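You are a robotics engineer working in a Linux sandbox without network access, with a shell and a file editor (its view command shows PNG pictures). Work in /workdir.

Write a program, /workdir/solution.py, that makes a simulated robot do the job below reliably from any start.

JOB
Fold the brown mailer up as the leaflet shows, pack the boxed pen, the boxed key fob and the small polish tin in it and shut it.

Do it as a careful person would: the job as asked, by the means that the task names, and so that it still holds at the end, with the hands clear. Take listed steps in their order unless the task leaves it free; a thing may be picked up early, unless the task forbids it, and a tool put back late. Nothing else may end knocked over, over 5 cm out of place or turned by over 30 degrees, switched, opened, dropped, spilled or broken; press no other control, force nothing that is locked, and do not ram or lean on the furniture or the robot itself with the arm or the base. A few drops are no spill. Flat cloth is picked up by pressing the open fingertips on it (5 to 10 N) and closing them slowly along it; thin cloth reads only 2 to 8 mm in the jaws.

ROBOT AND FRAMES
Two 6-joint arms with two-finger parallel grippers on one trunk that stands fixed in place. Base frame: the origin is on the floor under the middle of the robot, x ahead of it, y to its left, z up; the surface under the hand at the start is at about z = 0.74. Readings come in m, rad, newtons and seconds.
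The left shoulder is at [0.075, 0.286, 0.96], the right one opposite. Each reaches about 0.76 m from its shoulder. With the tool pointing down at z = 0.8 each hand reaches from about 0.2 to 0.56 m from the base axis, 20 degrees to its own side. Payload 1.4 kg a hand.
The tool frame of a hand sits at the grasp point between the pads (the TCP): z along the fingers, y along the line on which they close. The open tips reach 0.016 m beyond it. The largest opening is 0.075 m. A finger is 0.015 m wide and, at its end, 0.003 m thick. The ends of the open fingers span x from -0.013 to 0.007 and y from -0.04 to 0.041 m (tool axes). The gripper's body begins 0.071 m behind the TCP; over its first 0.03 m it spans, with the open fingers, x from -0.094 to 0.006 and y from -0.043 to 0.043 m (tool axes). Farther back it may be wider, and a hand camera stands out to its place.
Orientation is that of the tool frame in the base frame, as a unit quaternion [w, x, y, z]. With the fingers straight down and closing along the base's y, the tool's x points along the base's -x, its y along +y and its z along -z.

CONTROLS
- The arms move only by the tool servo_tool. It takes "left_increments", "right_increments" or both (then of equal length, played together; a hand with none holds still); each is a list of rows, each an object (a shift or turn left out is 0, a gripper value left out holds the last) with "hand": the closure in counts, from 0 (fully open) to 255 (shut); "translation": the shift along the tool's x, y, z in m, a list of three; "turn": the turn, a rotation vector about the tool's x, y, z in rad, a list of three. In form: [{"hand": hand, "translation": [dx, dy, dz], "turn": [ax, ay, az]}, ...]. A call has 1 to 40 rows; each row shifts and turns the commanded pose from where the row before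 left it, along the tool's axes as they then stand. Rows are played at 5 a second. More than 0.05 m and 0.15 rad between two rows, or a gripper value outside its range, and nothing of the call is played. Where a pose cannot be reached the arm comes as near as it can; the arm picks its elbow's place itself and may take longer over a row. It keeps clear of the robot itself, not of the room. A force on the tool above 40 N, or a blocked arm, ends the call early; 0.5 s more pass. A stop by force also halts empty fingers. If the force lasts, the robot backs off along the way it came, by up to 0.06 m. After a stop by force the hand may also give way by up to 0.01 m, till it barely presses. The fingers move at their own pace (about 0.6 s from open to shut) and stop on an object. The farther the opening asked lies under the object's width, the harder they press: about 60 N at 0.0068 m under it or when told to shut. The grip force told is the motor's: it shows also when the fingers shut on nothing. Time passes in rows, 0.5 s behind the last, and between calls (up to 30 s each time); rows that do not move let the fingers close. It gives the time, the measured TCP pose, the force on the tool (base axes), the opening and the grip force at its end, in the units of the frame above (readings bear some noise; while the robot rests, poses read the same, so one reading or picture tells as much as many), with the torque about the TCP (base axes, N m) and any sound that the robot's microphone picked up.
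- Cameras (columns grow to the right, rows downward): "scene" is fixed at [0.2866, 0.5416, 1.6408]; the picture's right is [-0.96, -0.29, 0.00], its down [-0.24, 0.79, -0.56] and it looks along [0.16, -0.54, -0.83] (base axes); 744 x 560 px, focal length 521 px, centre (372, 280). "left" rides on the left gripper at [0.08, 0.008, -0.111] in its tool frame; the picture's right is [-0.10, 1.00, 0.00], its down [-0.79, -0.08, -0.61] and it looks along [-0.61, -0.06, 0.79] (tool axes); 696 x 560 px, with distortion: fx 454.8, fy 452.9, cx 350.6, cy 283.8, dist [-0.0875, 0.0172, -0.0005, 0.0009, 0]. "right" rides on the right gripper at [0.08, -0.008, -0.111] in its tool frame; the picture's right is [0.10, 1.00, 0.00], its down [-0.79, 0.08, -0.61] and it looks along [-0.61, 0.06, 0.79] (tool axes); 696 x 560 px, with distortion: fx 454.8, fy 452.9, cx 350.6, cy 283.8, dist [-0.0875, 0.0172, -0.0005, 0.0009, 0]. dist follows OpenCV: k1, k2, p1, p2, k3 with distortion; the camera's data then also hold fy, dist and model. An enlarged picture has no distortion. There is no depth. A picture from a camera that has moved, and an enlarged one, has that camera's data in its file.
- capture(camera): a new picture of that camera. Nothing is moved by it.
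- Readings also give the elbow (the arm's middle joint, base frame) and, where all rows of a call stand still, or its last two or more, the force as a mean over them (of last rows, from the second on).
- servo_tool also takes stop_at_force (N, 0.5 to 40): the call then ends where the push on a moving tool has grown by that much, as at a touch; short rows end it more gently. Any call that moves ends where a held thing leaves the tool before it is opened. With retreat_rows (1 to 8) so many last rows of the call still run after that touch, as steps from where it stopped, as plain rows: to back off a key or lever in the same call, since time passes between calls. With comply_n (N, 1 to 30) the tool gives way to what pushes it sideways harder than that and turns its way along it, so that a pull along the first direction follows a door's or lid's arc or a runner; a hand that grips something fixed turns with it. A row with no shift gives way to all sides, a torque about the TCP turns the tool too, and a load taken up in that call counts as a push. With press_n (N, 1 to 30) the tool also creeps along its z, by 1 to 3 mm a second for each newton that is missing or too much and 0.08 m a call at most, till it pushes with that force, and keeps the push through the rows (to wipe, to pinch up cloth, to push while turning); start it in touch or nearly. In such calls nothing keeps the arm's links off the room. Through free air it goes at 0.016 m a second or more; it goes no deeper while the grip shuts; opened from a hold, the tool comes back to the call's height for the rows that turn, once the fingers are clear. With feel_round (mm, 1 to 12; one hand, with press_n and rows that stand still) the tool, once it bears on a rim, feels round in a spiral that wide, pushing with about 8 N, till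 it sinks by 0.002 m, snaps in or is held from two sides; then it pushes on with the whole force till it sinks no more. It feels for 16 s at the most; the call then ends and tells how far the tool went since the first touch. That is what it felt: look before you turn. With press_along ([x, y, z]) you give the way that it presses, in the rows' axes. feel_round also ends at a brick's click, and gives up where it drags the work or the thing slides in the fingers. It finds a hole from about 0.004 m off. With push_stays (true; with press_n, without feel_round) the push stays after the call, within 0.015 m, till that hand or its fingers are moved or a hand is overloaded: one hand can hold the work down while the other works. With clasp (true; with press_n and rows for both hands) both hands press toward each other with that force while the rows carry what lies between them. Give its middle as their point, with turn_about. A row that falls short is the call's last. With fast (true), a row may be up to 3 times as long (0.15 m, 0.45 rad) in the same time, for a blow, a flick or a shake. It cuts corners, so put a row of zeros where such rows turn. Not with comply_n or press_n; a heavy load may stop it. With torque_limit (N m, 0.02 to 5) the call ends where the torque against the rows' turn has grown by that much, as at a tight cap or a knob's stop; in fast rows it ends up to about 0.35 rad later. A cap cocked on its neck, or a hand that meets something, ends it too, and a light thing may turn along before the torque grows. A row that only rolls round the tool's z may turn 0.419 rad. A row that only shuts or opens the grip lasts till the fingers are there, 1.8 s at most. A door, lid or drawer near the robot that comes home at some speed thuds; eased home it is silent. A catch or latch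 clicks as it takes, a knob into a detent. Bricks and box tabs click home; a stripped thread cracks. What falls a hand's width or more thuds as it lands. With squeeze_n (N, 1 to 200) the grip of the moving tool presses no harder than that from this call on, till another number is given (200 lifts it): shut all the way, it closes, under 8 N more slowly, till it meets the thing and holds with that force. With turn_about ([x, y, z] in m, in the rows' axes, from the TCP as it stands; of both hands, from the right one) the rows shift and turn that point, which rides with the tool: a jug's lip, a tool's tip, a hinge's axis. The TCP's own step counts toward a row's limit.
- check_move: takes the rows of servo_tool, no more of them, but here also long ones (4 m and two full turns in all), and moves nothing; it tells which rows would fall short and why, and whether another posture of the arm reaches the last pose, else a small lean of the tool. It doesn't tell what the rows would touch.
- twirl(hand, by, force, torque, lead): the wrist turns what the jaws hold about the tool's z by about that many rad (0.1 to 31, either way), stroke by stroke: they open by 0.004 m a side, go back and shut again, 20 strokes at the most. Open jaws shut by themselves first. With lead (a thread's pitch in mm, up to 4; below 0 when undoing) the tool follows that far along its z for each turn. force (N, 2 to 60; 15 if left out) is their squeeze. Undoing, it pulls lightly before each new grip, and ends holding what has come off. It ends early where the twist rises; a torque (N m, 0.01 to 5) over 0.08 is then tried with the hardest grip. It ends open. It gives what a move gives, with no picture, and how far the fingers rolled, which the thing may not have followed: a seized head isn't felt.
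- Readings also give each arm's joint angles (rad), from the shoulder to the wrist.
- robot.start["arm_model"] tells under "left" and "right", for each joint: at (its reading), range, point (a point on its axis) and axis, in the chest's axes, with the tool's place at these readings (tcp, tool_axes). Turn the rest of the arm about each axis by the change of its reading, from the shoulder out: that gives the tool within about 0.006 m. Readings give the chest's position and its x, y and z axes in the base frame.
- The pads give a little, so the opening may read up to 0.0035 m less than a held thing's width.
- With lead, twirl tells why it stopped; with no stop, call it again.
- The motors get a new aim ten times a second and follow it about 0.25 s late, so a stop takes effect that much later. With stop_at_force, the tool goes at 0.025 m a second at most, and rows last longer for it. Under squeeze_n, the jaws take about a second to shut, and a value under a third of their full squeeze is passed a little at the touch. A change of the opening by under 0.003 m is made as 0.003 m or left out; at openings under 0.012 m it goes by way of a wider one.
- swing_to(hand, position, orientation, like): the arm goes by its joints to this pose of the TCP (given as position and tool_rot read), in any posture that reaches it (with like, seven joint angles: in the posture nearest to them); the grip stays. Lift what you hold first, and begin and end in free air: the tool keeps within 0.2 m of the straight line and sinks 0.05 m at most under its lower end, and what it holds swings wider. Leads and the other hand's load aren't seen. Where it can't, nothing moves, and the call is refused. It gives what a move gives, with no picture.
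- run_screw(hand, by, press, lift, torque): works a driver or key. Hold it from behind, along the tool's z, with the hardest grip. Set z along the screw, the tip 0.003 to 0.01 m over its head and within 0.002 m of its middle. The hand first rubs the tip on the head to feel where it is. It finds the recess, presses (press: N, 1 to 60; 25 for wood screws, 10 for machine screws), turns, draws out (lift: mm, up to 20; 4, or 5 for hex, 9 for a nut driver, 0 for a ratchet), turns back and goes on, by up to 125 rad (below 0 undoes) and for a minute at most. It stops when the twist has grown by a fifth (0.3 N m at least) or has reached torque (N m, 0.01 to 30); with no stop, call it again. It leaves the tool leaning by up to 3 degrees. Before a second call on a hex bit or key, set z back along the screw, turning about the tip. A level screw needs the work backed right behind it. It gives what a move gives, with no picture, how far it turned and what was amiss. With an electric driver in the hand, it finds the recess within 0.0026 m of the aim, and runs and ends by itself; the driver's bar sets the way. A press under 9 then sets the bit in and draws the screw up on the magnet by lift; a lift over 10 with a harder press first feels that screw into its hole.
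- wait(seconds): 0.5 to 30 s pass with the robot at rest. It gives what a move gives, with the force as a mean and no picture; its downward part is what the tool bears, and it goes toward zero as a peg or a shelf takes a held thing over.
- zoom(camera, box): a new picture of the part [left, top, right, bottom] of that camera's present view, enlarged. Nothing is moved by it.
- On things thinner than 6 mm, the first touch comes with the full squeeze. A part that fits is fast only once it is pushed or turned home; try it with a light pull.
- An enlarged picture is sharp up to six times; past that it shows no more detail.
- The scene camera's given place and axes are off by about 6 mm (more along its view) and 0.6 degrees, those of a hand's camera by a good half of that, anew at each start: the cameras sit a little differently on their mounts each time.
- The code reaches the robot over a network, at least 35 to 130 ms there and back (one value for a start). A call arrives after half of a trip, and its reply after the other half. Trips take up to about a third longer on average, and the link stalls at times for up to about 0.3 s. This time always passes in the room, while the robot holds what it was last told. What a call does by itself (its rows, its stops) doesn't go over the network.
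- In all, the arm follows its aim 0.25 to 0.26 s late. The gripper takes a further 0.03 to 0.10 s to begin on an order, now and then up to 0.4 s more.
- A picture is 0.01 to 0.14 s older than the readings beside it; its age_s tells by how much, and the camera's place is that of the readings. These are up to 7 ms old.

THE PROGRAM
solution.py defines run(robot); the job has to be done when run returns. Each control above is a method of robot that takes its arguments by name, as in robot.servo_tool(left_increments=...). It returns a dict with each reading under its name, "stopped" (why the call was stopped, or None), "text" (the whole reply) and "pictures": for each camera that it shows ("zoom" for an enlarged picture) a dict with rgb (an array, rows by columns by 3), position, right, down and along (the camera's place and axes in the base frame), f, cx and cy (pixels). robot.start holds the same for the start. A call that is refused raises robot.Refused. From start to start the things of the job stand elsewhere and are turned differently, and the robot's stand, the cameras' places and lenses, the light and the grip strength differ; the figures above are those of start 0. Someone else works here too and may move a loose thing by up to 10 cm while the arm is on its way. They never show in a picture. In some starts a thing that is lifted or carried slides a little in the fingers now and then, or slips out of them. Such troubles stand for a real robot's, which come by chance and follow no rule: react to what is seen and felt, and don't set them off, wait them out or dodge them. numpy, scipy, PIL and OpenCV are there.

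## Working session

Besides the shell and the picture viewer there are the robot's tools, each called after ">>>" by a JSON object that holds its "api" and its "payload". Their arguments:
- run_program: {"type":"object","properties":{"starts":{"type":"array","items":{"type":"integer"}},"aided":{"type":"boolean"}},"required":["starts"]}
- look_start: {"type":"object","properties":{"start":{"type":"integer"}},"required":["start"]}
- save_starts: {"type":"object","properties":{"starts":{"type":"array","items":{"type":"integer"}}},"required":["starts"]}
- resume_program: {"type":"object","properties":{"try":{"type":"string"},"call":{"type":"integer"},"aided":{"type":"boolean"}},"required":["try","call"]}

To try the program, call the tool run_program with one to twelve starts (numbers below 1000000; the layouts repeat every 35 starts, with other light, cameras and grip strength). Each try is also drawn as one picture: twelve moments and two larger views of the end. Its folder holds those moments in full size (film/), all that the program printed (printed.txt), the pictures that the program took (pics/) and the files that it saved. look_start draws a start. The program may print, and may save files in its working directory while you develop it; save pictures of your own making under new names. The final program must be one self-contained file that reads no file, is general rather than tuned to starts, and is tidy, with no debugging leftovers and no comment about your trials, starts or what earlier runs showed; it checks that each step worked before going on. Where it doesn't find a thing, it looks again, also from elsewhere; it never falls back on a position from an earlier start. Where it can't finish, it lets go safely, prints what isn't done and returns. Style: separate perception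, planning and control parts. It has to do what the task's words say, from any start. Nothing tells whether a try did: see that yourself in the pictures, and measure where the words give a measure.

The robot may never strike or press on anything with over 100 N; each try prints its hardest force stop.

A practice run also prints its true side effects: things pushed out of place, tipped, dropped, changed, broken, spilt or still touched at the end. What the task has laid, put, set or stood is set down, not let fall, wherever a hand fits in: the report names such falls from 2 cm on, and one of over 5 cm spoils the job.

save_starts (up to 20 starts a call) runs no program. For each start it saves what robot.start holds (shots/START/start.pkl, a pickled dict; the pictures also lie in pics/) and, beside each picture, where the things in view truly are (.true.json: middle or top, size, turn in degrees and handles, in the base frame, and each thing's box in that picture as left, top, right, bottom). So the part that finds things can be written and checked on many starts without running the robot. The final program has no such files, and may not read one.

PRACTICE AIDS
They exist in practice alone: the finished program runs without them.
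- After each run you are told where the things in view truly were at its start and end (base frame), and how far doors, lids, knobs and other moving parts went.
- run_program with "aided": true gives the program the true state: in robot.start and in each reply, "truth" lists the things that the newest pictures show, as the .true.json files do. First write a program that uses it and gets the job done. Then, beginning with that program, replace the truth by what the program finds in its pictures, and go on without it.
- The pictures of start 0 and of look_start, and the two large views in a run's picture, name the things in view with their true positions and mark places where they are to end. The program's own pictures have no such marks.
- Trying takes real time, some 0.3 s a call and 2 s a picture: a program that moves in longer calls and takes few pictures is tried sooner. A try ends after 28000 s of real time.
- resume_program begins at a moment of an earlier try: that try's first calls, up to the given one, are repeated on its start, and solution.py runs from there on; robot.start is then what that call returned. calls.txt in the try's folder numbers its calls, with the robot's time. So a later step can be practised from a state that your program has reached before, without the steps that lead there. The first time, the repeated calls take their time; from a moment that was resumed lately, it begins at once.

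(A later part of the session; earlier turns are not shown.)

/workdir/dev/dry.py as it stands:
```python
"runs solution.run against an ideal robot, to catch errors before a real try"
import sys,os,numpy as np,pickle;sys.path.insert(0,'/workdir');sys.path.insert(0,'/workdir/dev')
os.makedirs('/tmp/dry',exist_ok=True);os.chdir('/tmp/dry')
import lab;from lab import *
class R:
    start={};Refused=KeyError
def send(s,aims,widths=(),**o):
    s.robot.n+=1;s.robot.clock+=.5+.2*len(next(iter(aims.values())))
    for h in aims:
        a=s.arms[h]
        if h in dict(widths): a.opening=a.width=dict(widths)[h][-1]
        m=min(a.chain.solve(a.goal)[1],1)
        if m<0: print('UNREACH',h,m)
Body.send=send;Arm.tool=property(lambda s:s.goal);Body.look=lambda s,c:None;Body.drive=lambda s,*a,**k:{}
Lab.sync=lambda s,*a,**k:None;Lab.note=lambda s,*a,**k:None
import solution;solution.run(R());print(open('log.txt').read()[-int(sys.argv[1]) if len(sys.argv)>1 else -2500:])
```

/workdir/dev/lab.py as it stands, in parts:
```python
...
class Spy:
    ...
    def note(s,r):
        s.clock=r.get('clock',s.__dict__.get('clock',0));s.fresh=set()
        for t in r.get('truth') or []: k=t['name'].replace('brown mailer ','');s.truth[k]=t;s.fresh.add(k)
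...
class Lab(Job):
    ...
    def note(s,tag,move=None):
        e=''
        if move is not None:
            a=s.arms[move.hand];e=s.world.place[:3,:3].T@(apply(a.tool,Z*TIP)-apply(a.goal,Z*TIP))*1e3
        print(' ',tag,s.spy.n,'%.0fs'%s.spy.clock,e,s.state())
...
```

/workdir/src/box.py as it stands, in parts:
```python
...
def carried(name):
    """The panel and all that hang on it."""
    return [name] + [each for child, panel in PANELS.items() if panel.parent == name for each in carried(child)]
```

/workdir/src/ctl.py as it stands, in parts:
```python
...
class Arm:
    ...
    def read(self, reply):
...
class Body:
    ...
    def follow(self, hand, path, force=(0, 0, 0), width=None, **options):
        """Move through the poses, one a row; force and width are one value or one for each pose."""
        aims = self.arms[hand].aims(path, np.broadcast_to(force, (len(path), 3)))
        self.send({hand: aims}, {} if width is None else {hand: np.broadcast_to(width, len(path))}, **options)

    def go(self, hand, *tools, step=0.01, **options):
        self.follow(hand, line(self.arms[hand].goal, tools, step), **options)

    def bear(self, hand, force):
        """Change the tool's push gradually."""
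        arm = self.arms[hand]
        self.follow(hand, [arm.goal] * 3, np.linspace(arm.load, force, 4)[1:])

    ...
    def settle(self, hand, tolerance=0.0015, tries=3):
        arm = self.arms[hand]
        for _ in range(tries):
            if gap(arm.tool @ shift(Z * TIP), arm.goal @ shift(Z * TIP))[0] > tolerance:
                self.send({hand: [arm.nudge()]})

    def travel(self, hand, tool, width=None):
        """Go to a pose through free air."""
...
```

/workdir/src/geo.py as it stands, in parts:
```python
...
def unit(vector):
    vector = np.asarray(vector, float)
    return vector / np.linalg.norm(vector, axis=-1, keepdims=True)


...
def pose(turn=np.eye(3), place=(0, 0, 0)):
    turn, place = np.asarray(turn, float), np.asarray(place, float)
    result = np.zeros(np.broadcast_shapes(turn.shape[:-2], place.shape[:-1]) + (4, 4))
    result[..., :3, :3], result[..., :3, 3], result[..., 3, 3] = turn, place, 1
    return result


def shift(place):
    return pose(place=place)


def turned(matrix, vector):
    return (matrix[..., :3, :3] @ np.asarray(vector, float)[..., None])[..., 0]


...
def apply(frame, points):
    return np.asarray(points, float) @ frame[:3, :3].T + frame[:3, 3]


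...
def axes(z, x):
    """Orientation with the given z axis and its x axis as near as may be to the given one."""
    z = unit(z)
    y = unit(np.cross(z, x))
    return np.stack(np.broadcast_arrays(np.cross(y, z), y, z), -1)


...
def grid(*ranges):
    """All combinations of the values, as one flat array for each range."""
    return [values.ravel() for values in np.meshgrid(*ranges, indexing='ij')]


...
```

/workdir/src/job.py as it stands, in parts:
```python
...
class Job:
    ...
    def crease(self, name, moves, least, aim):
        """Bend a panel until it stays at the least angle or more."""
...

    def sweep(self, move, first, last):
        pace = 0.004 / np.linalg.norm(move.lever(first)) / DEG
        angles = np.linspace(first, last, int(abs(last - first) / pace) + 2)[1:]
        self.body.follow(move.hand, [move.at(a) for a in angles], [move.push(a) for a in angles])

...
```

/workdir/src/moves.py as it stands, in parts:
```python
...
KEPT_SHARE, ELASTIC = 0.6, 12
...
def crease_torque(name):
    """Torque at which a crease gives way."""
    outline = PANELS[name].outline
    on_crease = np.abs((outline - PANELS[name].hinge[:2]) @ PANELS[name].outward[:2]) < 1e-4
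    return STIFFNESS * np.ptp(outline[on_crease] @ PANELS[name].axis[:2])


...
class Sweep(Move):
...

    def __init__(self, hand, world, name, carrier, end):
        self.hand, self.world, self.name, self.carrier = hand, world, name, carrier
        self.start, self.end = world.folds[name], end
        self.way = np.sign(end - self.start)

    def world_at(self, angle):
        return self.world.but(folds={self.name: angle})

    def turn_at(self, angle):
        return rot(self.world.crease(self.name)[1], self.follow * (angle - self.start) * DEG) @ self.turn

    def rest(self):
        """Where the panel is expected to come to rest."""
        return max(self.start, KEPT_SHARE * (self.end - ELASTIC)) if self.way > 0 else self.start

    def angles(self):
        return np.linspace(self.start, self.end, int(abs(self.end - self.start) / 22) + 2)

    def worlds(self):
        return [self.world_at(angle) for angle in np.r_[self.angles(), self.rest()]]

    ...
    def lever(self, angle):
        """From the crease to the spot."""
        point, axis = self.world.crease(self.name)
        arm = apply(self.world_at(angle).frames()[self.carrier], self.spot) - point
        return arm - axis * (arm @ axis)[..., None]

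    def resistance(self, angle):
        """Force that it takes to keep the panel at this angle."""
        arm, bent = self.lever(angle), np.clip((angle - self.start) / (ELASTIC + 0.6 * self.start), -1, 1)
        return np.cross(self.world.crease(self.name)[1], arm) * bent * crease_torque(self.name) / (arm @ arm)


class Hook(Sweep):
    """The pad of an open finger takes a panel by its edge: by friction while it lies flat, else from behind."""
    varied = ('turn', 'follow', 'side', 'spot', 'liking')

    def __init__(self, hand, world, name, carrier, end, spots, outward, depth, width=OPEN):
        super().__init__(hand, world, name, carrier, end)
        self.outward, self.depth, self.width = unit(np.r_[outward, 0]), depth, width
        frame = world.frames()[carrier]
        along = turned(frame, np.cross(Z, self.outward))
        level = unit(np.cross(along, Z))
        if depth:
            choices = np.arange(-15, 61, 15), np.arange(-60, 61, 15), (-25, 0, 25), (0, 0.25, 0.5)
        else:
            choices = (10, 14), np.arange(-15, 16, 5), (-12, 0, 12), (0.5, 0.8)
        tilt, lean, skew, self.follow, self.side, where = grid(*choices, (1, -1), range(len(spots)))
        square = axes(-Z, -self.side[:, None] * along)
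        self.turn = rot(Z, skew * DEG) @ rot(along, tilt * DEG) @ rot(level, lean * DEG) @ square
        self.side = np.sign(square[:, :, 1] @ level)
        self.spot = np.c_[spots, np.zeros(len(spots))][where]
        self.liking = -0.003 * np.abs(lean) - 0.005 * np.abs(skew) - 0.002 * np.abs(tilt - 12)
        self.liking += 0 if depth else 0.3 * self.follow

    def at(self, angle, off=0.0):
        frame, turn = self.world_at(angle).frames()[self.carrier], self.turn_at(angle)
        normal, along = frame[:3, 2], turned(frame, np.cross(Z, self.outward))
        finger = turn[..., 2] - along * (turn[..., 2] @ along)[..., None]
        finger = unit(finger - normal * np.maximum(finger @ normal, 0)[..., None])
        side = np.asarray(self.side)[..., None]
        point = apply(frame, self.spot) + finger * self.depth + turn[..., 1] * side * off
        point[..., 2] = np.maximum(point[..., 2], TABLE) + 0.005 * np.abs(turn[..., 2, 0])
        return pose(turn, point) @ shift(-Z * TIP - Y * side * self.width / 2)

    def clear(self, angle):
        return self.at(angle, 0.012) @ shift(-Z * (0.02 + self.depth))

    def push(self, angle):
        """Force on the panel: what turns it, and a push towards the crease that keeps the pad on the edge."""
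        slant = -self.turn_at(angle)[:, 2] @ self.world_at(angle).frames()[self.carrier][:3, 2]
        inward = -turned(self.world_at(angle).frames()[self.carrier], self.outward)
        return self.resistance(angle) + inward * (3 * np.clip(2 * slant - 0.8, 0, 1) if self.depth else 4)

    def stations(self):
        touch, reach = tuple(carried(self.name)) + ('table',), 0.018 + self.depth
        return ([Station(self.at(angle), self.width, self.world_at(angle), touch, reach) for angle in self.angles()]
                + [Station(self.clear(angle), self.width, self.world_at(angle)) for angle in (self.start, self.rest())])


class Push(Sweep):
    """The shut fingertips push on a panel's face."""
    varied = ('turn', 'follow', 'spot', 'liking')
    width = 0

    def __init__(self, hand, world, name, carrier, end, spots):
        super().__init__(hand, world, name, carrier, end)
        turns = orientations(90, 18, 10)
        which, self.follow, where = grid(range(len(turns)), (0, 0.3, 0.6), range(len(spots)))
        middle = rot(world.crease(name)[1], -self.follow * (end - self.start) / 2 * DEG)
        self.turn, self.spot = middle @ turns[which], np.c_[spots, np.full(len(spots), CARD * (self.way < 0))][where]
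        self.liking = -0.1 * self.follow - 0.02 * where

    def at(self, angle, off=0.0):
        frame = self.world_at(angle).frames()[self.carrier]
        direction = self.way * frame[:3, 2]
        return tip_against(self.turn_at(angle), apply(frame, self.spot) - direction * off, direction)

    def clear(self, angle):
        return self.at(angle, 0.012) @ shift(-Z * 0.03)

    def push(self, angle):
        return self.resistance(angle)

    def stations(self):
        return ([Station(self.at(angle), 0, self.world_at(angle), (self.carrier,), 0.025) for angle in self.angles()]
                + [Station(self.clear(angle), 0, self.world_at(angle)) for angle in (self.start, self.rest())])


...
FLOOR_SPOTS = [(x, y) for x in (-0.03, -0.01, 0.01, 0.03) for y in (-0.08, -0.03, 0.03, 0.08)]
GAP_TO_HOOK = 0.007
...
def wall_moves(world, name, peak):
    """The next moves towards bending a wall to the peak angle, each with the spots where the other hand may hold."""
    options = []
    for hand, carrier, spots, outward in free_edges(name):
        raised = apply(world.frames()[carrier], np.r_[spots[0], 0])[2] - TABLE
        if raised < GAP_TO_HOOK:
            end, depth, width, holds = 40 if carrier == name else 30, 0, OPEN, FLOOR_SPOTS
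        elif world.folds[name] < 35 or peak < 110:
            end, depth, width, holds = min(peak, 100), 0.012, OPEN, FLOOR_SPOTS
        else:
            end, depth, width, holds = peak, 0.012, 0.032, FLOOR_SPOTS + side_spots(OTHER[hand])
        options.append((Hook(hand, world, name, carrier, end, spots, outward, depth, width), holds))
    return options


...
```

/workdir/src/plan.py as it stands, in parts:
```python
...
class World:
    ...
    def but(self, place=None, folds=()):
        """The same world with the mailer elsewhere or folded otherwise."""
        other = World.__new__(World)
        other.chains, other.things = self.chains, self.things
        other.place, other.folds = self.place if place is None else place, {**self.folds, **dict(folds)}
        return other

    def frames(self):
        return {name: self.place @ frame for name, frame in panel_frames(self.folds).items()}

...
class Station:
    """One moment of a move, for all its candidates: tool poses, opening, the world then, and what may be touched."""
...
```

```bash
cd /workdir; python3 - <<'E'
p='src/moves.py';s=open(p).read()
s=s.replace('''    def __init__(self, hand, world, name, carrier, end):
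        self.hand, self.world, self.name, self.carrier = hand, world, name, carrier
        self.start, self.end = world.folds[name], end
        self.way = np.sign(end - self.start)

    def world_at(self, angle):
        return self.world.but(folds={self.name: angle})
''','''    def __init__(self, hand, world, name, carrier, end):
        self.hand, self.world, self.name, self.carrier = hand, world, name, carrier
        self.start, self.end = world.folds[name], end
        self.way = np.sign(end - self.start)

    def bent(self, angle):
        """The share of its full torque with which the crease resists."""
        return np.clip((angle - self.start) / (ELASTIC + 0.6 * self.start), -1, 1)

    def world_at(self, angle, loaded=True):
        """The world with the panel at this angle, and the creases that pass the push on bent a little."""
        folds, name = {self.name: angle}, self.carrier
        while name != self.name and loaded:
            folds[name] = self.world.folds[name] + self.bent(angle) * (5 + 4 * np.cos(min(angle, 90) * DEG))
            name = PANELS[name].parent
        return self.world.but(folds=folds)
''')
s=s.replace("return [self.world_at(angle) for angle in np.r_[self.angles(), self.rest()]]","return [self.world_at(angle) for angle in self.angles()] + [self.world_at(self.rest(), False)]")
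s=s.replace('''        arm, bent = self.lever(angle), np.clip((angle - self.start) / (ELASTIC + 0.6 * self.start), -1, 1)
        return np.cross(self.world.crease(self.name)[1], arm) * bent * crease_torque(self.name) / (arm @ arm)
''','''        arm, torque = self.lever(angle), self.bent(angle) * crease_torque(self.name)
        return np.cross(self.world.crease(self.name)[1], arm) * torque / (arm @ arm)
''')
a=s.index("class Hook(Sweep):");b=s.index("class Push(Sweep):")
s=s[:a]+'''class Hook(Sweep):
    """The pad of an open finger takes a panel by its edge: by friction while it lies flat, else from behind."""
    varied = ('turn', 'follow', 'side', 'spot', 'liking')

    def __init__(self, hand, world, name, carrier, end, spots, outward, width=OPEN):
        super().__init__(hand, world, name, carrier, end)
        self.outward, self.width = unit(np.r_[outward, 0]), width
        frame = world.frames()[carrier]
        raised = apply(frame, np.r_[spots[0], 0])[2] - TABLE
        self.depth, self.on_table = np.clip(raised - 0.001, 0, 0.013), raised < 0.016
        along = turned(frame, np.cross(Z, self.outward))
        level = unit(np.cross(along, Z))
        if raised < GAP_TO_HOOK:
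            choices = (10, 14), np.arange(-15, 16, 5), (-5, 0, 5), (0.6, 0.9)
        elif self.start < 30:
            choices = (10, 20, 30), np.arange(-30, 31, 10), (-5, 0, 5), (0.15, 0.3, 0.5)
        else:
            choices = np.arange(-15, 61, 15), np.arange(-60, 61, 15), (-20, 0, 20), (0, 0.25, 0.5)
        tilt, lean, skew, self.follow, facing, where = grid(*choices, (1, -1), range(len(spots)))
        square = axes(-Z, facing[:, None] * along)
        self.turn = rot(Z, skew * DEG) @ rot(along, tilt * DEG) @ rot(level, lean * DEG) @ square
        self.side = np.sign(square[:, :, 1] @ level)
        self.spot = np.c_[spots, np.zeros(len(spots))][where]
        self.liking = -0.003 * np.abs(lean) - 0.008 * np.abs(skew) - 0.002 * np.abs(tilt - 12)
        self.liking += self.on_table * (0.4 * self.follow - 0.005 * np.abs(lean))

    def at(self, angle, off=0.0, loaded=True):
        frame, turn = self.world_at(angle, loaded).frames()[self.carrier], self.turn_at(angle)
        normal, along = frame[:3, 2], turned(frame, np.cross(Z, self.outward))
        finger = turn[..., 2] - along * (turn[..., 2] @ along)[..., None]
        finger = unit(finger - normal * np.maximum(finger @ normal, 0)[..., None])
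        side = np.asarray(self.side)[..., None]
        point = apply(frame, self.spot) + finger * self.depth + turn[..., 1] * side * off
        lowest = TABLE + 0.005 * np.abs(turn[..., 2, 0])
        point[..., 2] = lowest if self.on_table and angle == self.start else np.maximum(point[..., 2], lowest)
        return pose(turn, point) @ shift(-Z * TIP - Y * side * self.width / 2)

    def clear(self, angle):
        return self.at(angle, 0.016, False) @ shift(-Z * (0.02 + self.depth))

    def inward(self, angle):
        return -turned(self.world_at(angle).frames()[self.carrier], self.outward)

    def push(self, angle):
        """Force on the panel: what turns it, and a push towards the crease that keeps the pad on the edge."""
        slant = -self.turn_at(angle)[:, 2] @ self.world_at(angle).frames()[self.carrier][:3, 2]
        needed = 1 if self.depth < GAP_TO_HOOK - 0.001 else np.clip(2 * slant - 0.8, 0, 1)
        return self.resistance(angle) + self.inward(angle) * 3.5 * needed

    def stations(self):
        touch, reach = tuple(carried(self.name)) + ('table',), 0.018 + self.depth
        return ([Station(self.at(angle), self.width, self.world_at(angle), touch, reach) for angle in self.angles()]
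                + [Station(self.clear(angle), self.width, self.world_at(angle, False))
                   for angle in (self.start, self.rest())])


'''+s[b:]
s=s.replace('''    def at(self, angle, off=0.0):
        frame = self.world_at(angle).frames()[self.carrier]
        direction =''','''    def at(self, angle, off=0.0, loaded=True):
        frame = self.world_at(angle, loaded).frames()[self.carrier]
        direction =''')
s=s.replace("return self.at(angle, 0.012) @ shift(-Z * 0.03)","return self.at(angle, 0.016, False) @ shift(-Z * 0.03)")
s=s.replace("[Station(self.clear(angle), 0, self.world_at(angle)) for","[Station(self.clear(angle), 0, self.world_at(angle, False)) for")
s=s.replace("    varied = ('turn', 'follow', 'spot', 'liking')\n    width = 0\n","    varied = ('turn', 'follow', 'spot', 'liking')\n    width, on_table = 0, False\n")
s=s.replace("end, depth, width, holds = 40 if carrier == name else 30, 0, OPEN, FLOOR_SPOTS","end, width, holds = 42 if carrier == name else 30, OPEN, FLOOR_SPOTS")
s=s.replace("end, depth, width, holds = min(peak, 100), 0.012, OPEN, FLOOR_SPOTS","end, width, holds = min(peak, 90), OPEN, FLOOR_SPOTS")
s=s.replace("end, depth, width, holds = peak, 0.012, 0.032,","end, width, holds = peak, 0.032,").replace("spots, outward, depth, width), holds","spots, outward, width), holds")
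s=s.replace("elif world.folds[name] < 35 or","elif world.folds[name] < 30 or")
open(p,'w').write(s)

p='src/job.py';s=open(p).read()
a=s.index("    def sweep(")
s=s[:a]+'''    def sweep(self, move):
        """Follow the panel's arc in stages; returns the angle at which the finger stopped."""
        arm, pace = self.arms[move.hand], 0.004 / np.linalg.norm(move.lever(move.start)) / DEG
        angles = np.linspace(move.start, move.end, int(abs(move.end - move.start) / pace) + 2)[1:]
        for stage in np.array_split(angles, len(angles) // 20 + 1):
            self.body.follow(move.hand, [move.at(a) for a in stage], [move.push(a) for a in stage])
            error = apply(arm.tool, Z * TIP) - apply(arm.goal, Z * TIP)
            self.note('stage', move)
            if isinstance(move, Hook) and error @ move.inward(stage[-1]) > 0.012:
                return stage[-1]
        self.body.settle(move.hand)
        self.note('settled', move)
        return move.end

    def fold(self, move):
        body, hand = self.body, move.hand
        body.travel(hand, move.clear(move.start), move.width)
        near = move.at(move.start, 0.015)
        if move.on_table:
            body.go(hand, shift(Z * 0.005) @ near)
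            body.settle(hand)
            body.go(hand, shift(-Z * 0.002) @ near, step=0.003)
            body.bear(hand, -2 * Z)
            body.go(hand, shift(-Z * 0.002) @ move.at(move.start), step=0.003, force=-2 * Z)
            body.bear(hand, move.push(move.start) - Z)
        else:
            body.go(hand, near)
            body.settle(hand, 0.002, 2)
            body.go(hand, move.at(move.start), step=0.004)
            body.bear(hand, move.push(move.start))
        self.note('in', move)
        peak = self.sweep(move)
        back = min(move.rest(), peak)
        shares = np.linspace(1, 0, 9)[1:]
        body.follow(hand, [move.at(back + (peak - back) * share, 0, False) for share in shares],
                    [move.push(peak) * share ** 2 for share in shares])
        body.go(hand, move.at(back, 0.016, False), move.clear(back))
        self.world.folds[move.name] = back
        self.note('off', move)
'''
open(p,'w').write(s)
E
python3 dev/dry.py 1700
```

```text
 -2.2 -9.7] x [-3.6  9.2 -1.7] spot [234.5 119.5   0. ] f 0.9 
Press right  0 z [ 3.1  2.9 -9.1] x [-8.7  4.7 -1.5] spot [-30.  30.   3.] f  0.68
Hook left back wall 90 z [ 0.7 -5.2 -8.5] x [-4.3  7.6 -4.9] spot [234.5 119.5   0. ] f 0.5 
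Press right  0 z [ 3.3  6.9 -6.4] x [-9.4  1.8 -2.8] spot [ -15. -140.    3.] f  0.40
Hook left back wall 154 z [-0.3 -2.6 -9.7] x [-1.  -9.6  2.6] spot [237.2 112.    0. ] f 0.0 
CK back 97
Press left  0 z [ 2.9 -3.1 -9.1] x [-9.2 -3.6 -1.7] spot [-30.  80.   3.] f  0.58
Hook right front wall 42 z [ 2.4  0.  -9.7] x [  0. -10.  -0.] spot [-131.5  -75.     0. ] f 0.6 
Press left  0 z [ 1.  -4.1 -9.1] x [ 1.6  9.  -3.9] spot [10. 80.  3.] f  0.53
Hook right front wall 90 z [ 3.4  1.7 -9.3] x [ 0.6 -9.8 -1.6] spot [-131.5  -75.     0. ] f 0.15 
Press right  0 z [ 0.7  6.  -7.9] x [-9.1  3.6  1.9] spot [  15. -140.    3.] f  0.64
Hook left front wall 154 z [ 2.6 -0.  -9.7] x [-0. 10. -0.] spot [-131.5  -40.     0. ] f 0.0 
CK front 140
Press right  0 z [ 1.2  4.  -9.1] x [-7.9 -5.1 -3.3] spot [-30.  30.   3.] f  0.48
Push left left back ear 152 z [-2.4 -7.9 -5.6] x [-8.7 -0.8  4.9] spot [100. 142.   0.] f 0.3 
CK leftback 155
Push left left front ear 152 z [-1.7 -5.6 -8.1] x [-3.7 -7.2  5.8] spot [-115.  135.    0.] f 0.0 
CK leftfront 163
Press left  0 z [ 0.5 -2.1 -9.8] x [-6.9 -7.1  1.2] spot [-30. -30.   3.] f  0.48
Push right right back ear 152 z [ 2.4  7.7 -5.9] x [ 4.8 -6.2 -6.2] spot [ 115. -135.    0.] f 0.0 
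CK rightback 178
Press left  0 z [ 3.3 -5.1 -7.9] x [-9.4 -0.8 -3.4] spot [-10. -30.   3.] f  0.67
Push right right front ear 152 z [ 5.4  3.2 -7.8] x [-6.3 -4.5 -6.3] spot [-115. -135.    0.] f 0.6 
CK rightfront 192
real 26
```

```bash
cd /workdir; ls; ls runs | tail -5; wc -l src/*.py dev/*.py; cat solution.py
```

```text
dev
last.sh
old
pics
runs
shots
solution.py
src
start0
026_start17
027_start17
028_start17
029_start17
030_start17
   67 src/box.py
  184 src/ctl.py
  213 src/geo.py
  182 src/job.py
  318 src/moves.py
  176 src/plan.py
    3 src/see.py
   16 dev/dry.py
   31 dev/feas.py
   66 dev/kin.py
   83 dev/lab.py
   61 dev/model.py
    9 dev/mont.py
   10 dev/top.py
  121 dev/vis.py
 1540 total
import sys; sys.path.insert(0,'/workdir/dev')
from lab import *
@quiet
def run(robot):
    j=restore(robot,'029_start17/ck_drag.pkl');w=j.world;w.things['leaflet']=backdrop(w.but(on_table(.341,.09,21*DEG)))
    j.crease('back wall',wall_moves,80,85);j.save('back')
    j.crease('front wall',wall_moves,80,85);j.save('front')
    for s in HANDS:
        for e in ('back','front'): j.crease(f'{s} {e} ear',ear_moves,75,84);j.save(s+e)
```

```bash
cd /workdir; cat src/geo.py src/box.py src/plan.py
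```

```text
import cv2
import numpy as np
from scipy.optimize import least_squares
from scipy.sparse.csgraph import dijkstra
from scipy.spatial import ConvexHull
from scipy.spatial.transform import Rotation


class Trouble(Exception):
    """A step that cannot be planned or did not work."""


# ======================================================================================================================
# Geometry
# ======================================================================================================================

X, Y, Z = np.eye(3)
DEG = np.pi / 180
TABLE = 0.74
HANDS = ('left', 'right')
SIGN = {'left': 1, 'right': -1}
OTHER = {'left': 'right', 'right': 'left'}


def unit(vector):
    vector = np.asarray(vector, float)
    return vector / np.linalg.norm(vector, axis=-1, keepdims=True)


def rot(axis, angle=1.0):
    """Rotation matrices of the rotation vectors axis * angle."""
    vector = np.asarray(axis, float) * np.asarray(angle, float)[..., None]
    turns = np.linalg.norm(vector, axis=-1)[..., None, None] / np.pi
    skew = np.cross(np.eye(3), vector[..., None, :])
    return np.eye(3) + np.sinc(turns) * skew + 0.5 * np.sinc(turns / 2) ** 2 * (skew @ skew)


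def rotvec(matrix):
    return Rotation.from_matrix(matrix).as_rotvec()


def pose(turn=np.eye(3), place=(0, 0, 0)):
    turn, place = np.asarray(turn, float), np.asarray(place, float)
    result = np.zeros(np.broadcast_shapes(turn.shape[:-2], place.shape[:-1]) + (4, 4))
    result[..., :3, :3], result[..., :3, 3], result[..., 3, 3] = turn, place, 1
    return result


def shift(place):
    return pose(place=place)


def turned(matrix, vector):
    return (matrix[..., :3, :3] @ np.asarray(vector, float)[..., None])[..., 0]


def inv(frame):
    back = np.swapaxes(frame[..., :3, :3], -1, -2)
    return pose(back, -turned(back, frame[..., :3, 3]))


def apply(frame, points):
    return np.asarray(points, float) @ frame[:3, :3].T + frame[:3, 3]


def about(point, axis, angle):
    """Motion that turns about the line through the point."""
    turn = rot(axis, angle)
    return pose(turn, point - turned(turn, point))


def twist(vector):
    return pose(rot(vector[3:6]), vector[:3])


def untwist(frame):
    return np.r_[frame[:3, 3], rotvec(frame[:3, :3])]


def axes(z, x):
    """Orientation with the given z axis and its x axis as near as may be to the given one."""
    z = unit(z)
    y = unit(np.cross(z, x))
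    return np.stack(np.broadcast_arrays(np.cross(y, z), y, z), -1)


def on_table(x, y, yaw):
    return pose(rot(Z, yaw), np.stack(np.broadcast_arrays(x, y, TABLE), -1))


def heading(frame):
    return np.arctan2(frame[..., 1, 0], frame[..., 0, 0])


def gap(first, second):
    """Distance and angle between two poses."""
    step = untwist(inv(first) @ second)
    return np.linalg.norm(step[:3]), np.linalg.norm(step[3:])


def line(start, ends, step=0.01, turn=0.08):
    """Poses in small steps from the start through the ends."""
    path = []
    for end in ends:
        distance, angle = gap(start, end)
        count = max(1, int(np.ceil(max(distance / step, angle / turn))))
        path += [start @ twist(untwist(inv(start) @ end) * (k + 1) / count) for k in range(count)]
        start = end
    return path


def grid(*ranges):
    """All combinations of the values, as one flat array for each range."""
    return [values.ravel() for values in np.meshgrid(*ranges, indexing='ij')]


# ======================================================================================================================
# Model of an arm
# ======================================================================================================================

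STRAIGHT = np.array([0, 0, np.pi / 2, 0, np.pi / 2, 0])
LOWEST = np.array([-2.583, -1.536, 0.035, -1.536, 0.035, -2.059])
HIGHEST = np.array([3.019, 2.059, 3.054, 1.536, 3.107, 2.059])
OPEN = 0.075
TIP = 0.015


class Chain:
    """Kinematics of an arm; base and offset hold what calibration found out about it."""

    def __init__(self, hand):
        self.sign = side = SIGN[hand]
        places = [(0.06, 0.9191), (0.08, 0.96), (0.08, 1.224), (0.325, 1.284), (0.399, 1.284), (0.4343, 1.284)]
        self.points = np.array([(x, 0.3 * side, z) for x, z in places])
        self.axes = np.array([-side * Z, Y, Y, Y, side * Z, -side * X])
        self.home = pose(axes(X, -Z), [0.5653, 0.3 * side, 1.24])
        self.base, self.offset = np.eye(4), np.zeros(6)

    def links(self, joints):
        """How each link has moved from the straight posture."""
        steps = about(self.points, self.axes, joints + self.offset - STRAIGHT)
        frames = [self.base]
        for k in range(6):
            frames.append(frames[-1] @ steps[..., k, :, :])
        return np.stack(frames[1:], -3)

    def tool(self, joints):
        return self.links(joints)[..., 5, :, :] @ self.home

    def joint_lines(self, joints):
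        links = self.links(joints)
        return turned(links, self.points) + links[..., :3, 3], turned(links, self.axes)

    def jacobian(self, joints):
        points, directions = self.joint_lines(joints)
        return np.r_[np.cross(directions, self.tool(joints)[:3, 3] - points).T, directions.T]

    def solve(self, tool):
        """Joint angles for tool poses, and by how many rad they are within the arm's range."""
        tool = inv(self.base) @ tool
        wrist = tool[..., :3, 3] - 0.044 * tool[..., :3, 0] - 0.1663 * tool[..., :3, 2] - self.points[0]
        azimuth = np.arctan2(wrist[..., 1], wrist[..., 0])
        local = rot(Z, -azimuth) @ tool[..., :3, :3] @ self.home[:3, :3].T
        yaw = np.arcsin(np.clip(local[..., 1, 0], -1, 1))
        pitch = (np.arctan2(-local[..., 2, 0], local[..., 0, 0]) + 1.5) % (2 * np.pi) - 1.5
        rest = rot(Z, -yaw) @ rot(Y, -pitch) @ local
        roll = np.arctan2(rest[..., 2, 1], rest[..., 1, 1])
        out = np.hypot(wrist[..., 0], wrist[..., 1]) - 0.02 - 0.074 * np.cos(pitch)
        up = wrist[..., 2] - 0.0409 + 0.074 * np.sin(pitch)
        upper, fore, span = 0.264, np.hypot(0.245, 0.06), np.hypot(out, up)
        bend = np.arccos(np.clip((span ** 2 - upper ** 2 - fore ** 2) / (2 * upper * fore), -1, 1))
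        shoulder = np.arctan2(out, up) - np.arctan2(fore * np.sin(bend), upper + fore * np.cos(bend))
        elbow = bend + np.arctan2(0.06, 0.245)
        joints = np.stack([-self.sign * azimuth, shoulder, elbow, pitch - shoulder - elbow + np.pi / 2,
                           np.pi / 2 + self.sign * yaw, -self.sign * roll], -1) - self.offset
        margin = np.minimum(np.minimum(joints - LOWEST, HIGHEST - joints).min(-1), (bend - 0.25) / 2)
        return joints, margin - 10 * np.maximum(span - upper - fore, 0)


def finger_spheres():
    """Spheres that fill a finger, as x, y from the pad, z and radius in the tool's axes."""
    spheres = []
    for z, back, radius in ((0.0135, -0.0065, 0.0015), (0.007, -0.012, 0.002), (-0.001, -0.019, 0.003),
                            (-0.011, -0.028, 0.004), (-0.023, -0.038, 0.006), (-0.036, -0.05, 0.009),
                            (-0.051, -0.085, 0.012)):
        count = int((0.0065 - back - 2 * radius) / (0.008 + radius)) + 2
        spheres += [(x, radius, z, radius) for x in np.linspace(back + radius, 0.0065 - radius, count)]
    return np.array(spheres)


FINGER = finger_spheres()
PALM = np.array([(x, y, -0.079, 0.019) for x in np.linspace(-0.078, -0.01, 4) for y in (-0.028, 0, 0.028)]
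                + [(-0.044, 0, z, 0.034) for z in (-0.11, -0.135, -0.165)]
                + [(x, 0, -0.111, 0.009) for x in (0, 0.02, 0.04, 0.06)] + [(0.083, 0, -0.114, 0.022)])
LIMBS = np.array([(1, 0.08, z, 0.045) for z in (1.1, 1.16, 1.224)]
                 + [(2, x, 1.284, 0.042) for x in np.linspace(0.11, 0.325, 6)]
                 + [(3, 0.36, 1.32, 0.035), (3, 0.399, 1.33, 0.038)])
RADII = np.r_[FINGER[:, 3], FINGER[:, 3], PALM[:, 3], LIMBS[:, 3]]
DEPTHS = np.r_[FINGER[:, 2], FINGER[:, 2], PALM[:, 2], -np.ones(len(LIMBS))]


def hand_spheres(tool, width):
    finger = FINGER[:, :3] + Y * width / 2
    local = np.r_[finger, finger * [1, -1, 1], PALM[:, :3]]
    return local @ np.swapaxes(tool[..., :3, :3], -1, -2) + tool[..., None, :3, 3]


def arm_spheres(chain, joints, width):
    """Centres of the spheres that fill an arm; RADII holds their sizes."""
    links = chain.links(joints)
    carriers = links[..., LIMBS[:, 0].astype(int), :, :]
    limbs = turned(carriers, np.c_[LIMBS[:, 1], np.full(len(LIMBS), 0.3 * chain.sign), LIMBS[:, 2]])
    return np.concatenate([hand_spheres(links[..., 5, :, :] @ chain.home, width), limbs + carriers[..., :3, 3]], -2)
from geo import *
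# ======================================================================================================================
# Model of the mailer. Its frame lies under the middle of the floor panel: x towards the lid, y to the left.
# ======================================================================================================================

CARD = 0.003
HALF_DEPTH, HALF_WIDTH, HEIGHT = 0.0614, 0.1034, 0.0716


class Panel:
    """A panel as it lies in the flat blank, with the crease that joins it to its parent."""

    def __init__(self, parent, hinge, axis, outline):
        self.parent, self.hinge, self.axis = parent, np.r_[hinge, CARD / 2], axis
        outline = np.array(outline, float)
        following = np.roll(outline, -1, 0)
        area = np.sum(outline[:, 0] * following[:, 1] - outline[:, 1] * following[:, 0])
        self.outline = outline if area > 0 else outline[::-1]
        self.sides = ConvexHull(outline).equations
        self.outward = np.cross(Z, axis)


def make_panels():
    def mirrored(half):
        return half + [(x, -y) for x, y in half[::-1]]

    notch = [(-0.1315 + 0.011 * np.sin(a), 0.011 * np.cos(a)) for a in (1.05, 0.52, 0)]
    corner = [(0.293 + 0.023 * np.sin(a), 0.0644 + 0.023 * np.cos(a)) for a in np.linspace(0, np.pi / 2, 5)]
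    ear = [(0.0647, 0.0998), (0.0647, 0.153), (0.0683, 0.1568), (0.114, 0.1568), (0.1273, 0.1323), (0.13, 0.0998)]
    wing = [(0.135, 0.0924), (0.136, 0.1005), (0.14, 0.11), (0.147, 0.1205), (0.156, 0.1312), (0.183, 0.1535),
            (0.2223, 0.1535), (0.2443, 0.0924)]
    outer = [(-0.0625, 0.1034), (-0.0625, 0.1742), (0.0625, 0.1742), (0.0625, 0.1034)]
    top = [(-0.0585, 0.1742), (-0.0585, 0.181), (0.0585, 0.181), (0.0585, 0.1742)]
    inner = [(-0.0585, 0.181), (-0.0553, 0.249), (0.0553, 0.249), (0.0585, 0.181)]
    panels = {
        'floor': Panel(None, (0, 0), Y, mirrored([(-0.0614, 0.1034), (0.0614, 0.1034)])),
        'front wall': Panel('floor', (-0.0614, 0), Y,
                            mirrored(notch + [(-0.1315, 0.0998), (-0.0614, 0.0998)]) + [(-0.1205, 0)]),
        'back wall': Panel('floor', (0.0614, 0), -Y, mirrored([(0.0614, 0.0998), (0.1327, 0.0998)])),
        'lid': Panel('back wall', (0.1327, 0), -Y, mirrored([(0.1327, 0.0924), (0.2513, 0.0924)])),
        'tuck flap': Panel('lid', (0.2513, 0), -Y, mirrored([(0.2513, 0.0874)] + corner))}
    for side in HANDS:
        for name, parent, outline in (('front ear', 'front wall', np.array(ear) * [-1, 1]),
                                      ('back ear', 'back wall', ear), ('lid wing', 'lid', wing),
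                                      ('outer wall', 'floor', outer), ('wall top', f'{side} outer wall', top),
                                      ('inner wall', f'{side} wall top', inner)):
            outline = np.array(outline) * [1, SIGN[side]]
            panels[f'{side} {name}'] = Panel(parent, (0, outline[0, 1]), SIGN[side] * X, outline)
    return panels


PANELS = make_panels()
FLAT = {name: 0.0 for name in PANELS}


def panel_frames(folds):
    """How each panel has moved from the flat blank, for fold angles in degrees."""
    frames = {None: np.eye(4)}
    for name, panel in PANELS.items():
        frames[name] = frames[panel.parent] @ about(panel.hinge, panel.axis, folds[name] * DEG)
    del frames[None]
    return frames


def carried(name):
    """The panel and all that hang on it."""
    return [name] + [each for child, panel in PANELS.items() if panel.parent == name for each in carried(child)]
from box import *
# ======================================================================================================================
# Planning: what is in the way, and ways round it
# ======================================================================================================================

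STAND_FRONT, STAND_TOP, LEDGE_FRONT = 0.16, 0.86, 0.272
GOOD_ENOUGH = 0.25


class Slab:
    """A convex outline in the xy plane of a frame, from z = 0 up to a height."""

    def __init__(self, frame, sides, height):
        self.frame, self.sides, self.height = frame, sides, height

    @classmethod
    def block(cls, frame, length, width, height):
        sides = np.array([(1, 0, -length / 2), (-1, 0, -length / 2), (0, 1, -width / 2), (0, -1, -width / 2)])
        return cls(frame, sides, height)

    def distance(self, points):
        back = inv(self.frame)
        planes = np.r_[self.sides[:, :2] @ back[:2] + np.outer(self.sides[:, 2], [0, 0, 0, 1]), back[2:3]]
        values = planes[:, :3].astype(points.dtype) @ points.reshape(-1, 3).T + planes[:, 3:].astype(points.dtype)
        beside, above = values[:-1].max(0), np.abs(values[-1] - self.height / 2) - self.height / 2
        outside = np.hypot(np.maximum(beside, 0), np.maximum(above, 0))
        return (outside + np.minimum(np.maximum(beside, above), 0)).reshape(points.shape[:-1])


STAND = Slab.block(pose(place=[STAND_FRONT - 0.3, 0, 0]), 0.6, 2, STAND_TOP)


class World:
    """What is known about the room: the arms' kinematics, the mailer, and the other things on the table."""

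    def __init__(self):
        self.chains = {hand: Chain(hand) for hand in HANDS}
        self.place, self.folds, self.things = None, dict(FLAT), {}

    def but(self, place=None, folds=()):
        """The same world with the mailer elsewhere or folded otherwise."""
        other = World.__new__(World)
        other.chains, other.things = self.chains, self.things
        other.place, other.folds = self.place if place is None else place, {**self.folds, **dict(folds)}
        return other

    def frames(self):
        return {name: self.place @ frame for name, frame in panel_frames(self.folds).items()}

    def crease(self, name):
        """A point on a panel's crease and the axis about which it folds, in the base frame."""
        frame = self.frames()[name]
        return apply(frame, PANELS[name].hinge), turned(frame, PANELS[name].axis)

    def slabs(self):
        frames = {} if self.place is None else self.frames()
        return {**self.things, **{name: Slab(frame, PANELS[name].sides, CARD) for name, frame in frames.items()}}

    def clearance(self, spheres, touch=(), reach=0.02):
        """Least distance of arms from the room; the fingers may touch the named things as far up as reach."""
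        spheres = spheres.astype(np.float32)
        spared = np.where(DEPTHS > TIP - reach, 1, 0).astype(np.float32)
        nearest = spheres[..., 2] - TABLE + (spared if 'table' in touch else 0)
        nearest = np.minimum(nearest, STAND.distance(spheres) + (DEPTHS < -0.5))
        for name, slab in self.slabs().items():
            nearest = np.minimum(nearest, slab.distance(spheres) + (spared if name in touch else 0))
        return (nearest - RADII).min(-1)


def apart(spheres, others):
    """Least distance of arms from the postures of the other arm, less an allowance for their bulk."""
    bulky = (RADII > 0.005) | (DEPTHS > 0.013)
    ours, theirs = spheres[..., bulky, :].astype(np.float32), others[..., bulky, :].reshape(-1, 3).astype(np.float32)
    squares = (ours ** 2).sum(-1)[..., None] + (theirs ** 2).sum(-1) - 2 * ours @ theirs.T
    sizes = np.resize(RADII[bulky], len(theirs)).astype(np.float32)
    return ((np.sqrt(np.maximum(squares, 0)) - sizes).min(-1) - RADII[bulky]).min(-1) - 0.012


def merit(clearance, margin=np.inf):
    return np.minimum(np.tanh(clearance / 0.014), np.tanh(margin / 0.2))


class Station:
    """One moment of a move, for all its candidates: tool poses, opening, the world then, and what may be touched."""

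    def __init__(self, tools, width, world, touch=(), reach=0.02):
        self.tools, self.width, self.world, self.touch, self.reach = tools, width, world, touch, reach

    def spheres(self, hand, which):
        chain = self.world.chains[hand]
        return arm_spheres(chain, chain.solve(self.tools[which])[0], self.width)


def rate(hand, stations, others=None):
    """Merit of each candidate, from 1 for roomy down to 0 and less for impossible."""
    merits = np.ones(len(stations[0].tools))
    for station in stations:
        tips = station.tools[:, :3, 3] + TIP * station.tools[:, :3, 2]
        over_ledge = np.where(tips[:, 2] < TABLE + 0.022, tips[:, 0] - LEDGE_FRONT + 0.005, 1)
        merits = np.minimum(merits, merit(over_ledge, station.world.chains[hand].solve(station.tools)[1]))
    for station in stations:
        alive = np.flatnonzero(merits > 0.1)
        if len(alive):
            spheres = station.spheres(hand, alive)
            room = station.world.clearance(spheres, station.touch, station.reach)
            room = room if others is None else np.minimum(room, apart(spheres, others))
            merits[alive] = np.minimum(merits[alive], merit(room))
    return merits


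def orientations(steepest=75, step=15, rolls=12):
    """Tool orientations spread over all that lean no farther than so many degrees from straight down."""
    directions = [-Z]
    for lean in np.arange(step, steepest + 1, step) * DEG:
        count = int(round(360 * np.sin(lean) / step))
        directions += [rot(Z, 2 * np.pi * k / count) @ rot(Y, lean) @ -Z for k in range(count)]
    return (axes(directions, unit([-1, 0.01, 0.3]))[:, None] @ rot(Z, np.arange(rolls) * 2 * np.pi / rolls)).reshape(-1, 3, 3)


def route(world, hand, start, goal, width, others):
    """Joint angles in small steps along a free way between two postures."""
    chain, rng = world.chains[hand], np.random.default_rng(0)

    def room(joints):
        spheres = arm_spheres(chain, joints, width)
        return np.minimum(world.clearance(spheres), apart(spheres, others))

    def steps(first, last):
        count = max(np.abs(last - first).max() / 0.05, gap(chain.tool(first), chain.tool(last))[0] / 0.012)
        return np.linspace(first, last, int(count) + 2)[1:]

    ends = np.array([start, goal])
    end_room, end_spheres = room(ends) - 0.002, arm_spheres(chain, ends, width)

    def is_free(first, last):
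        joints = steps(first, last)
        travel = np.linalg.norm(arm_spheres(chain, joints, width)[:, None] - end_spheres, axis=-1).max(-1)
        return np.all(room(joints) > np.minimum((end_room + 0.12 * travel).min(-1), 0.025))

    tools = chain.tool(ends)
    backed = np.concatenate([shift(Z * up) @ tools @ shift(-Z * back) @ pose(rot(Y, lean))
                             for up in (0, 0.05, 0.12, 0.2) for back in (0, 0.04, 0.09) for lean in (0, 0.4, -0.4)])
    backed, margins = chain.solve(backed)
    mixed = start + (goal - start) * rng.uniform(0, 1, (400, 1)) + rng.normal(0, 0.35, (400, 6)) - [0, 0.25, 0, 0, 0, 0]
    nodes = np.r_[backed[margins > 0.05], np.clip(mixed, LOWEST + 0.15, HIGHEST - 0.15)]
    nodes = np.r_[ends, nodes[(room(nodes) > 0.025) & (chain.solve(chain.tool(nodes))[1] > 0.05)][:220]]
    costs = np.linalg.norm((nodes[:, None] - nodes) * [1.5, 1.5, 1.2, 0.7, 0.7, 0.4], axis=-1) + 0.15
    checked = set()
    for _ in range(700):
        lengths, previous = dijkstra(costs, indices=0, return_predecessors=True)
        if np.isinf(lengths[1]):
            break
        way = [1]
        while way[0] != 0:
            way.insert(0, previous[way[0]])
        legs = list(zip(way, way[1:]))
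        blocked = next((leg for leg in legs if leg not in checked and not is_free(*nodes[list(leg)])), None)
        if blocked is None:
            return [steps(nodes[first], nodes[last]) for first, last in legs]
        checked.update(legs[:legs.index(blocked)])
        costs[blocked] = costs[blocked[::-1]] = 0
        costs[blocked[0]] *= 1 + 0.03 * (blocked[0] > 1)
        costs[:, blocked[1]] *= 1 + 0.03 * (blocked[1] > 1)
    raise Trouble(f'no free way for the {hand} arm')


def outline_of(world):
    """Corners of all panels in the base frame."""
    return np.concatenate([apply(frame, np.c_[PANELS[name].outline, np.zeros(len(PANELS[name].outline))])
                           for name, frame in world.frames().items()])


def backdrop(world):
    """The leaflet leans on its stand behind the blank: a sloping wall from the blank's far end on."""
    foot = [outline_of(world)[:, 0].max() + 0.025, 0, TABLE]
    return Slab.block(pose(rot(Y, -55 * DEG), foot) @ shift([0.15, 0, -0.1]), 0.3, 2, 0.1)
```

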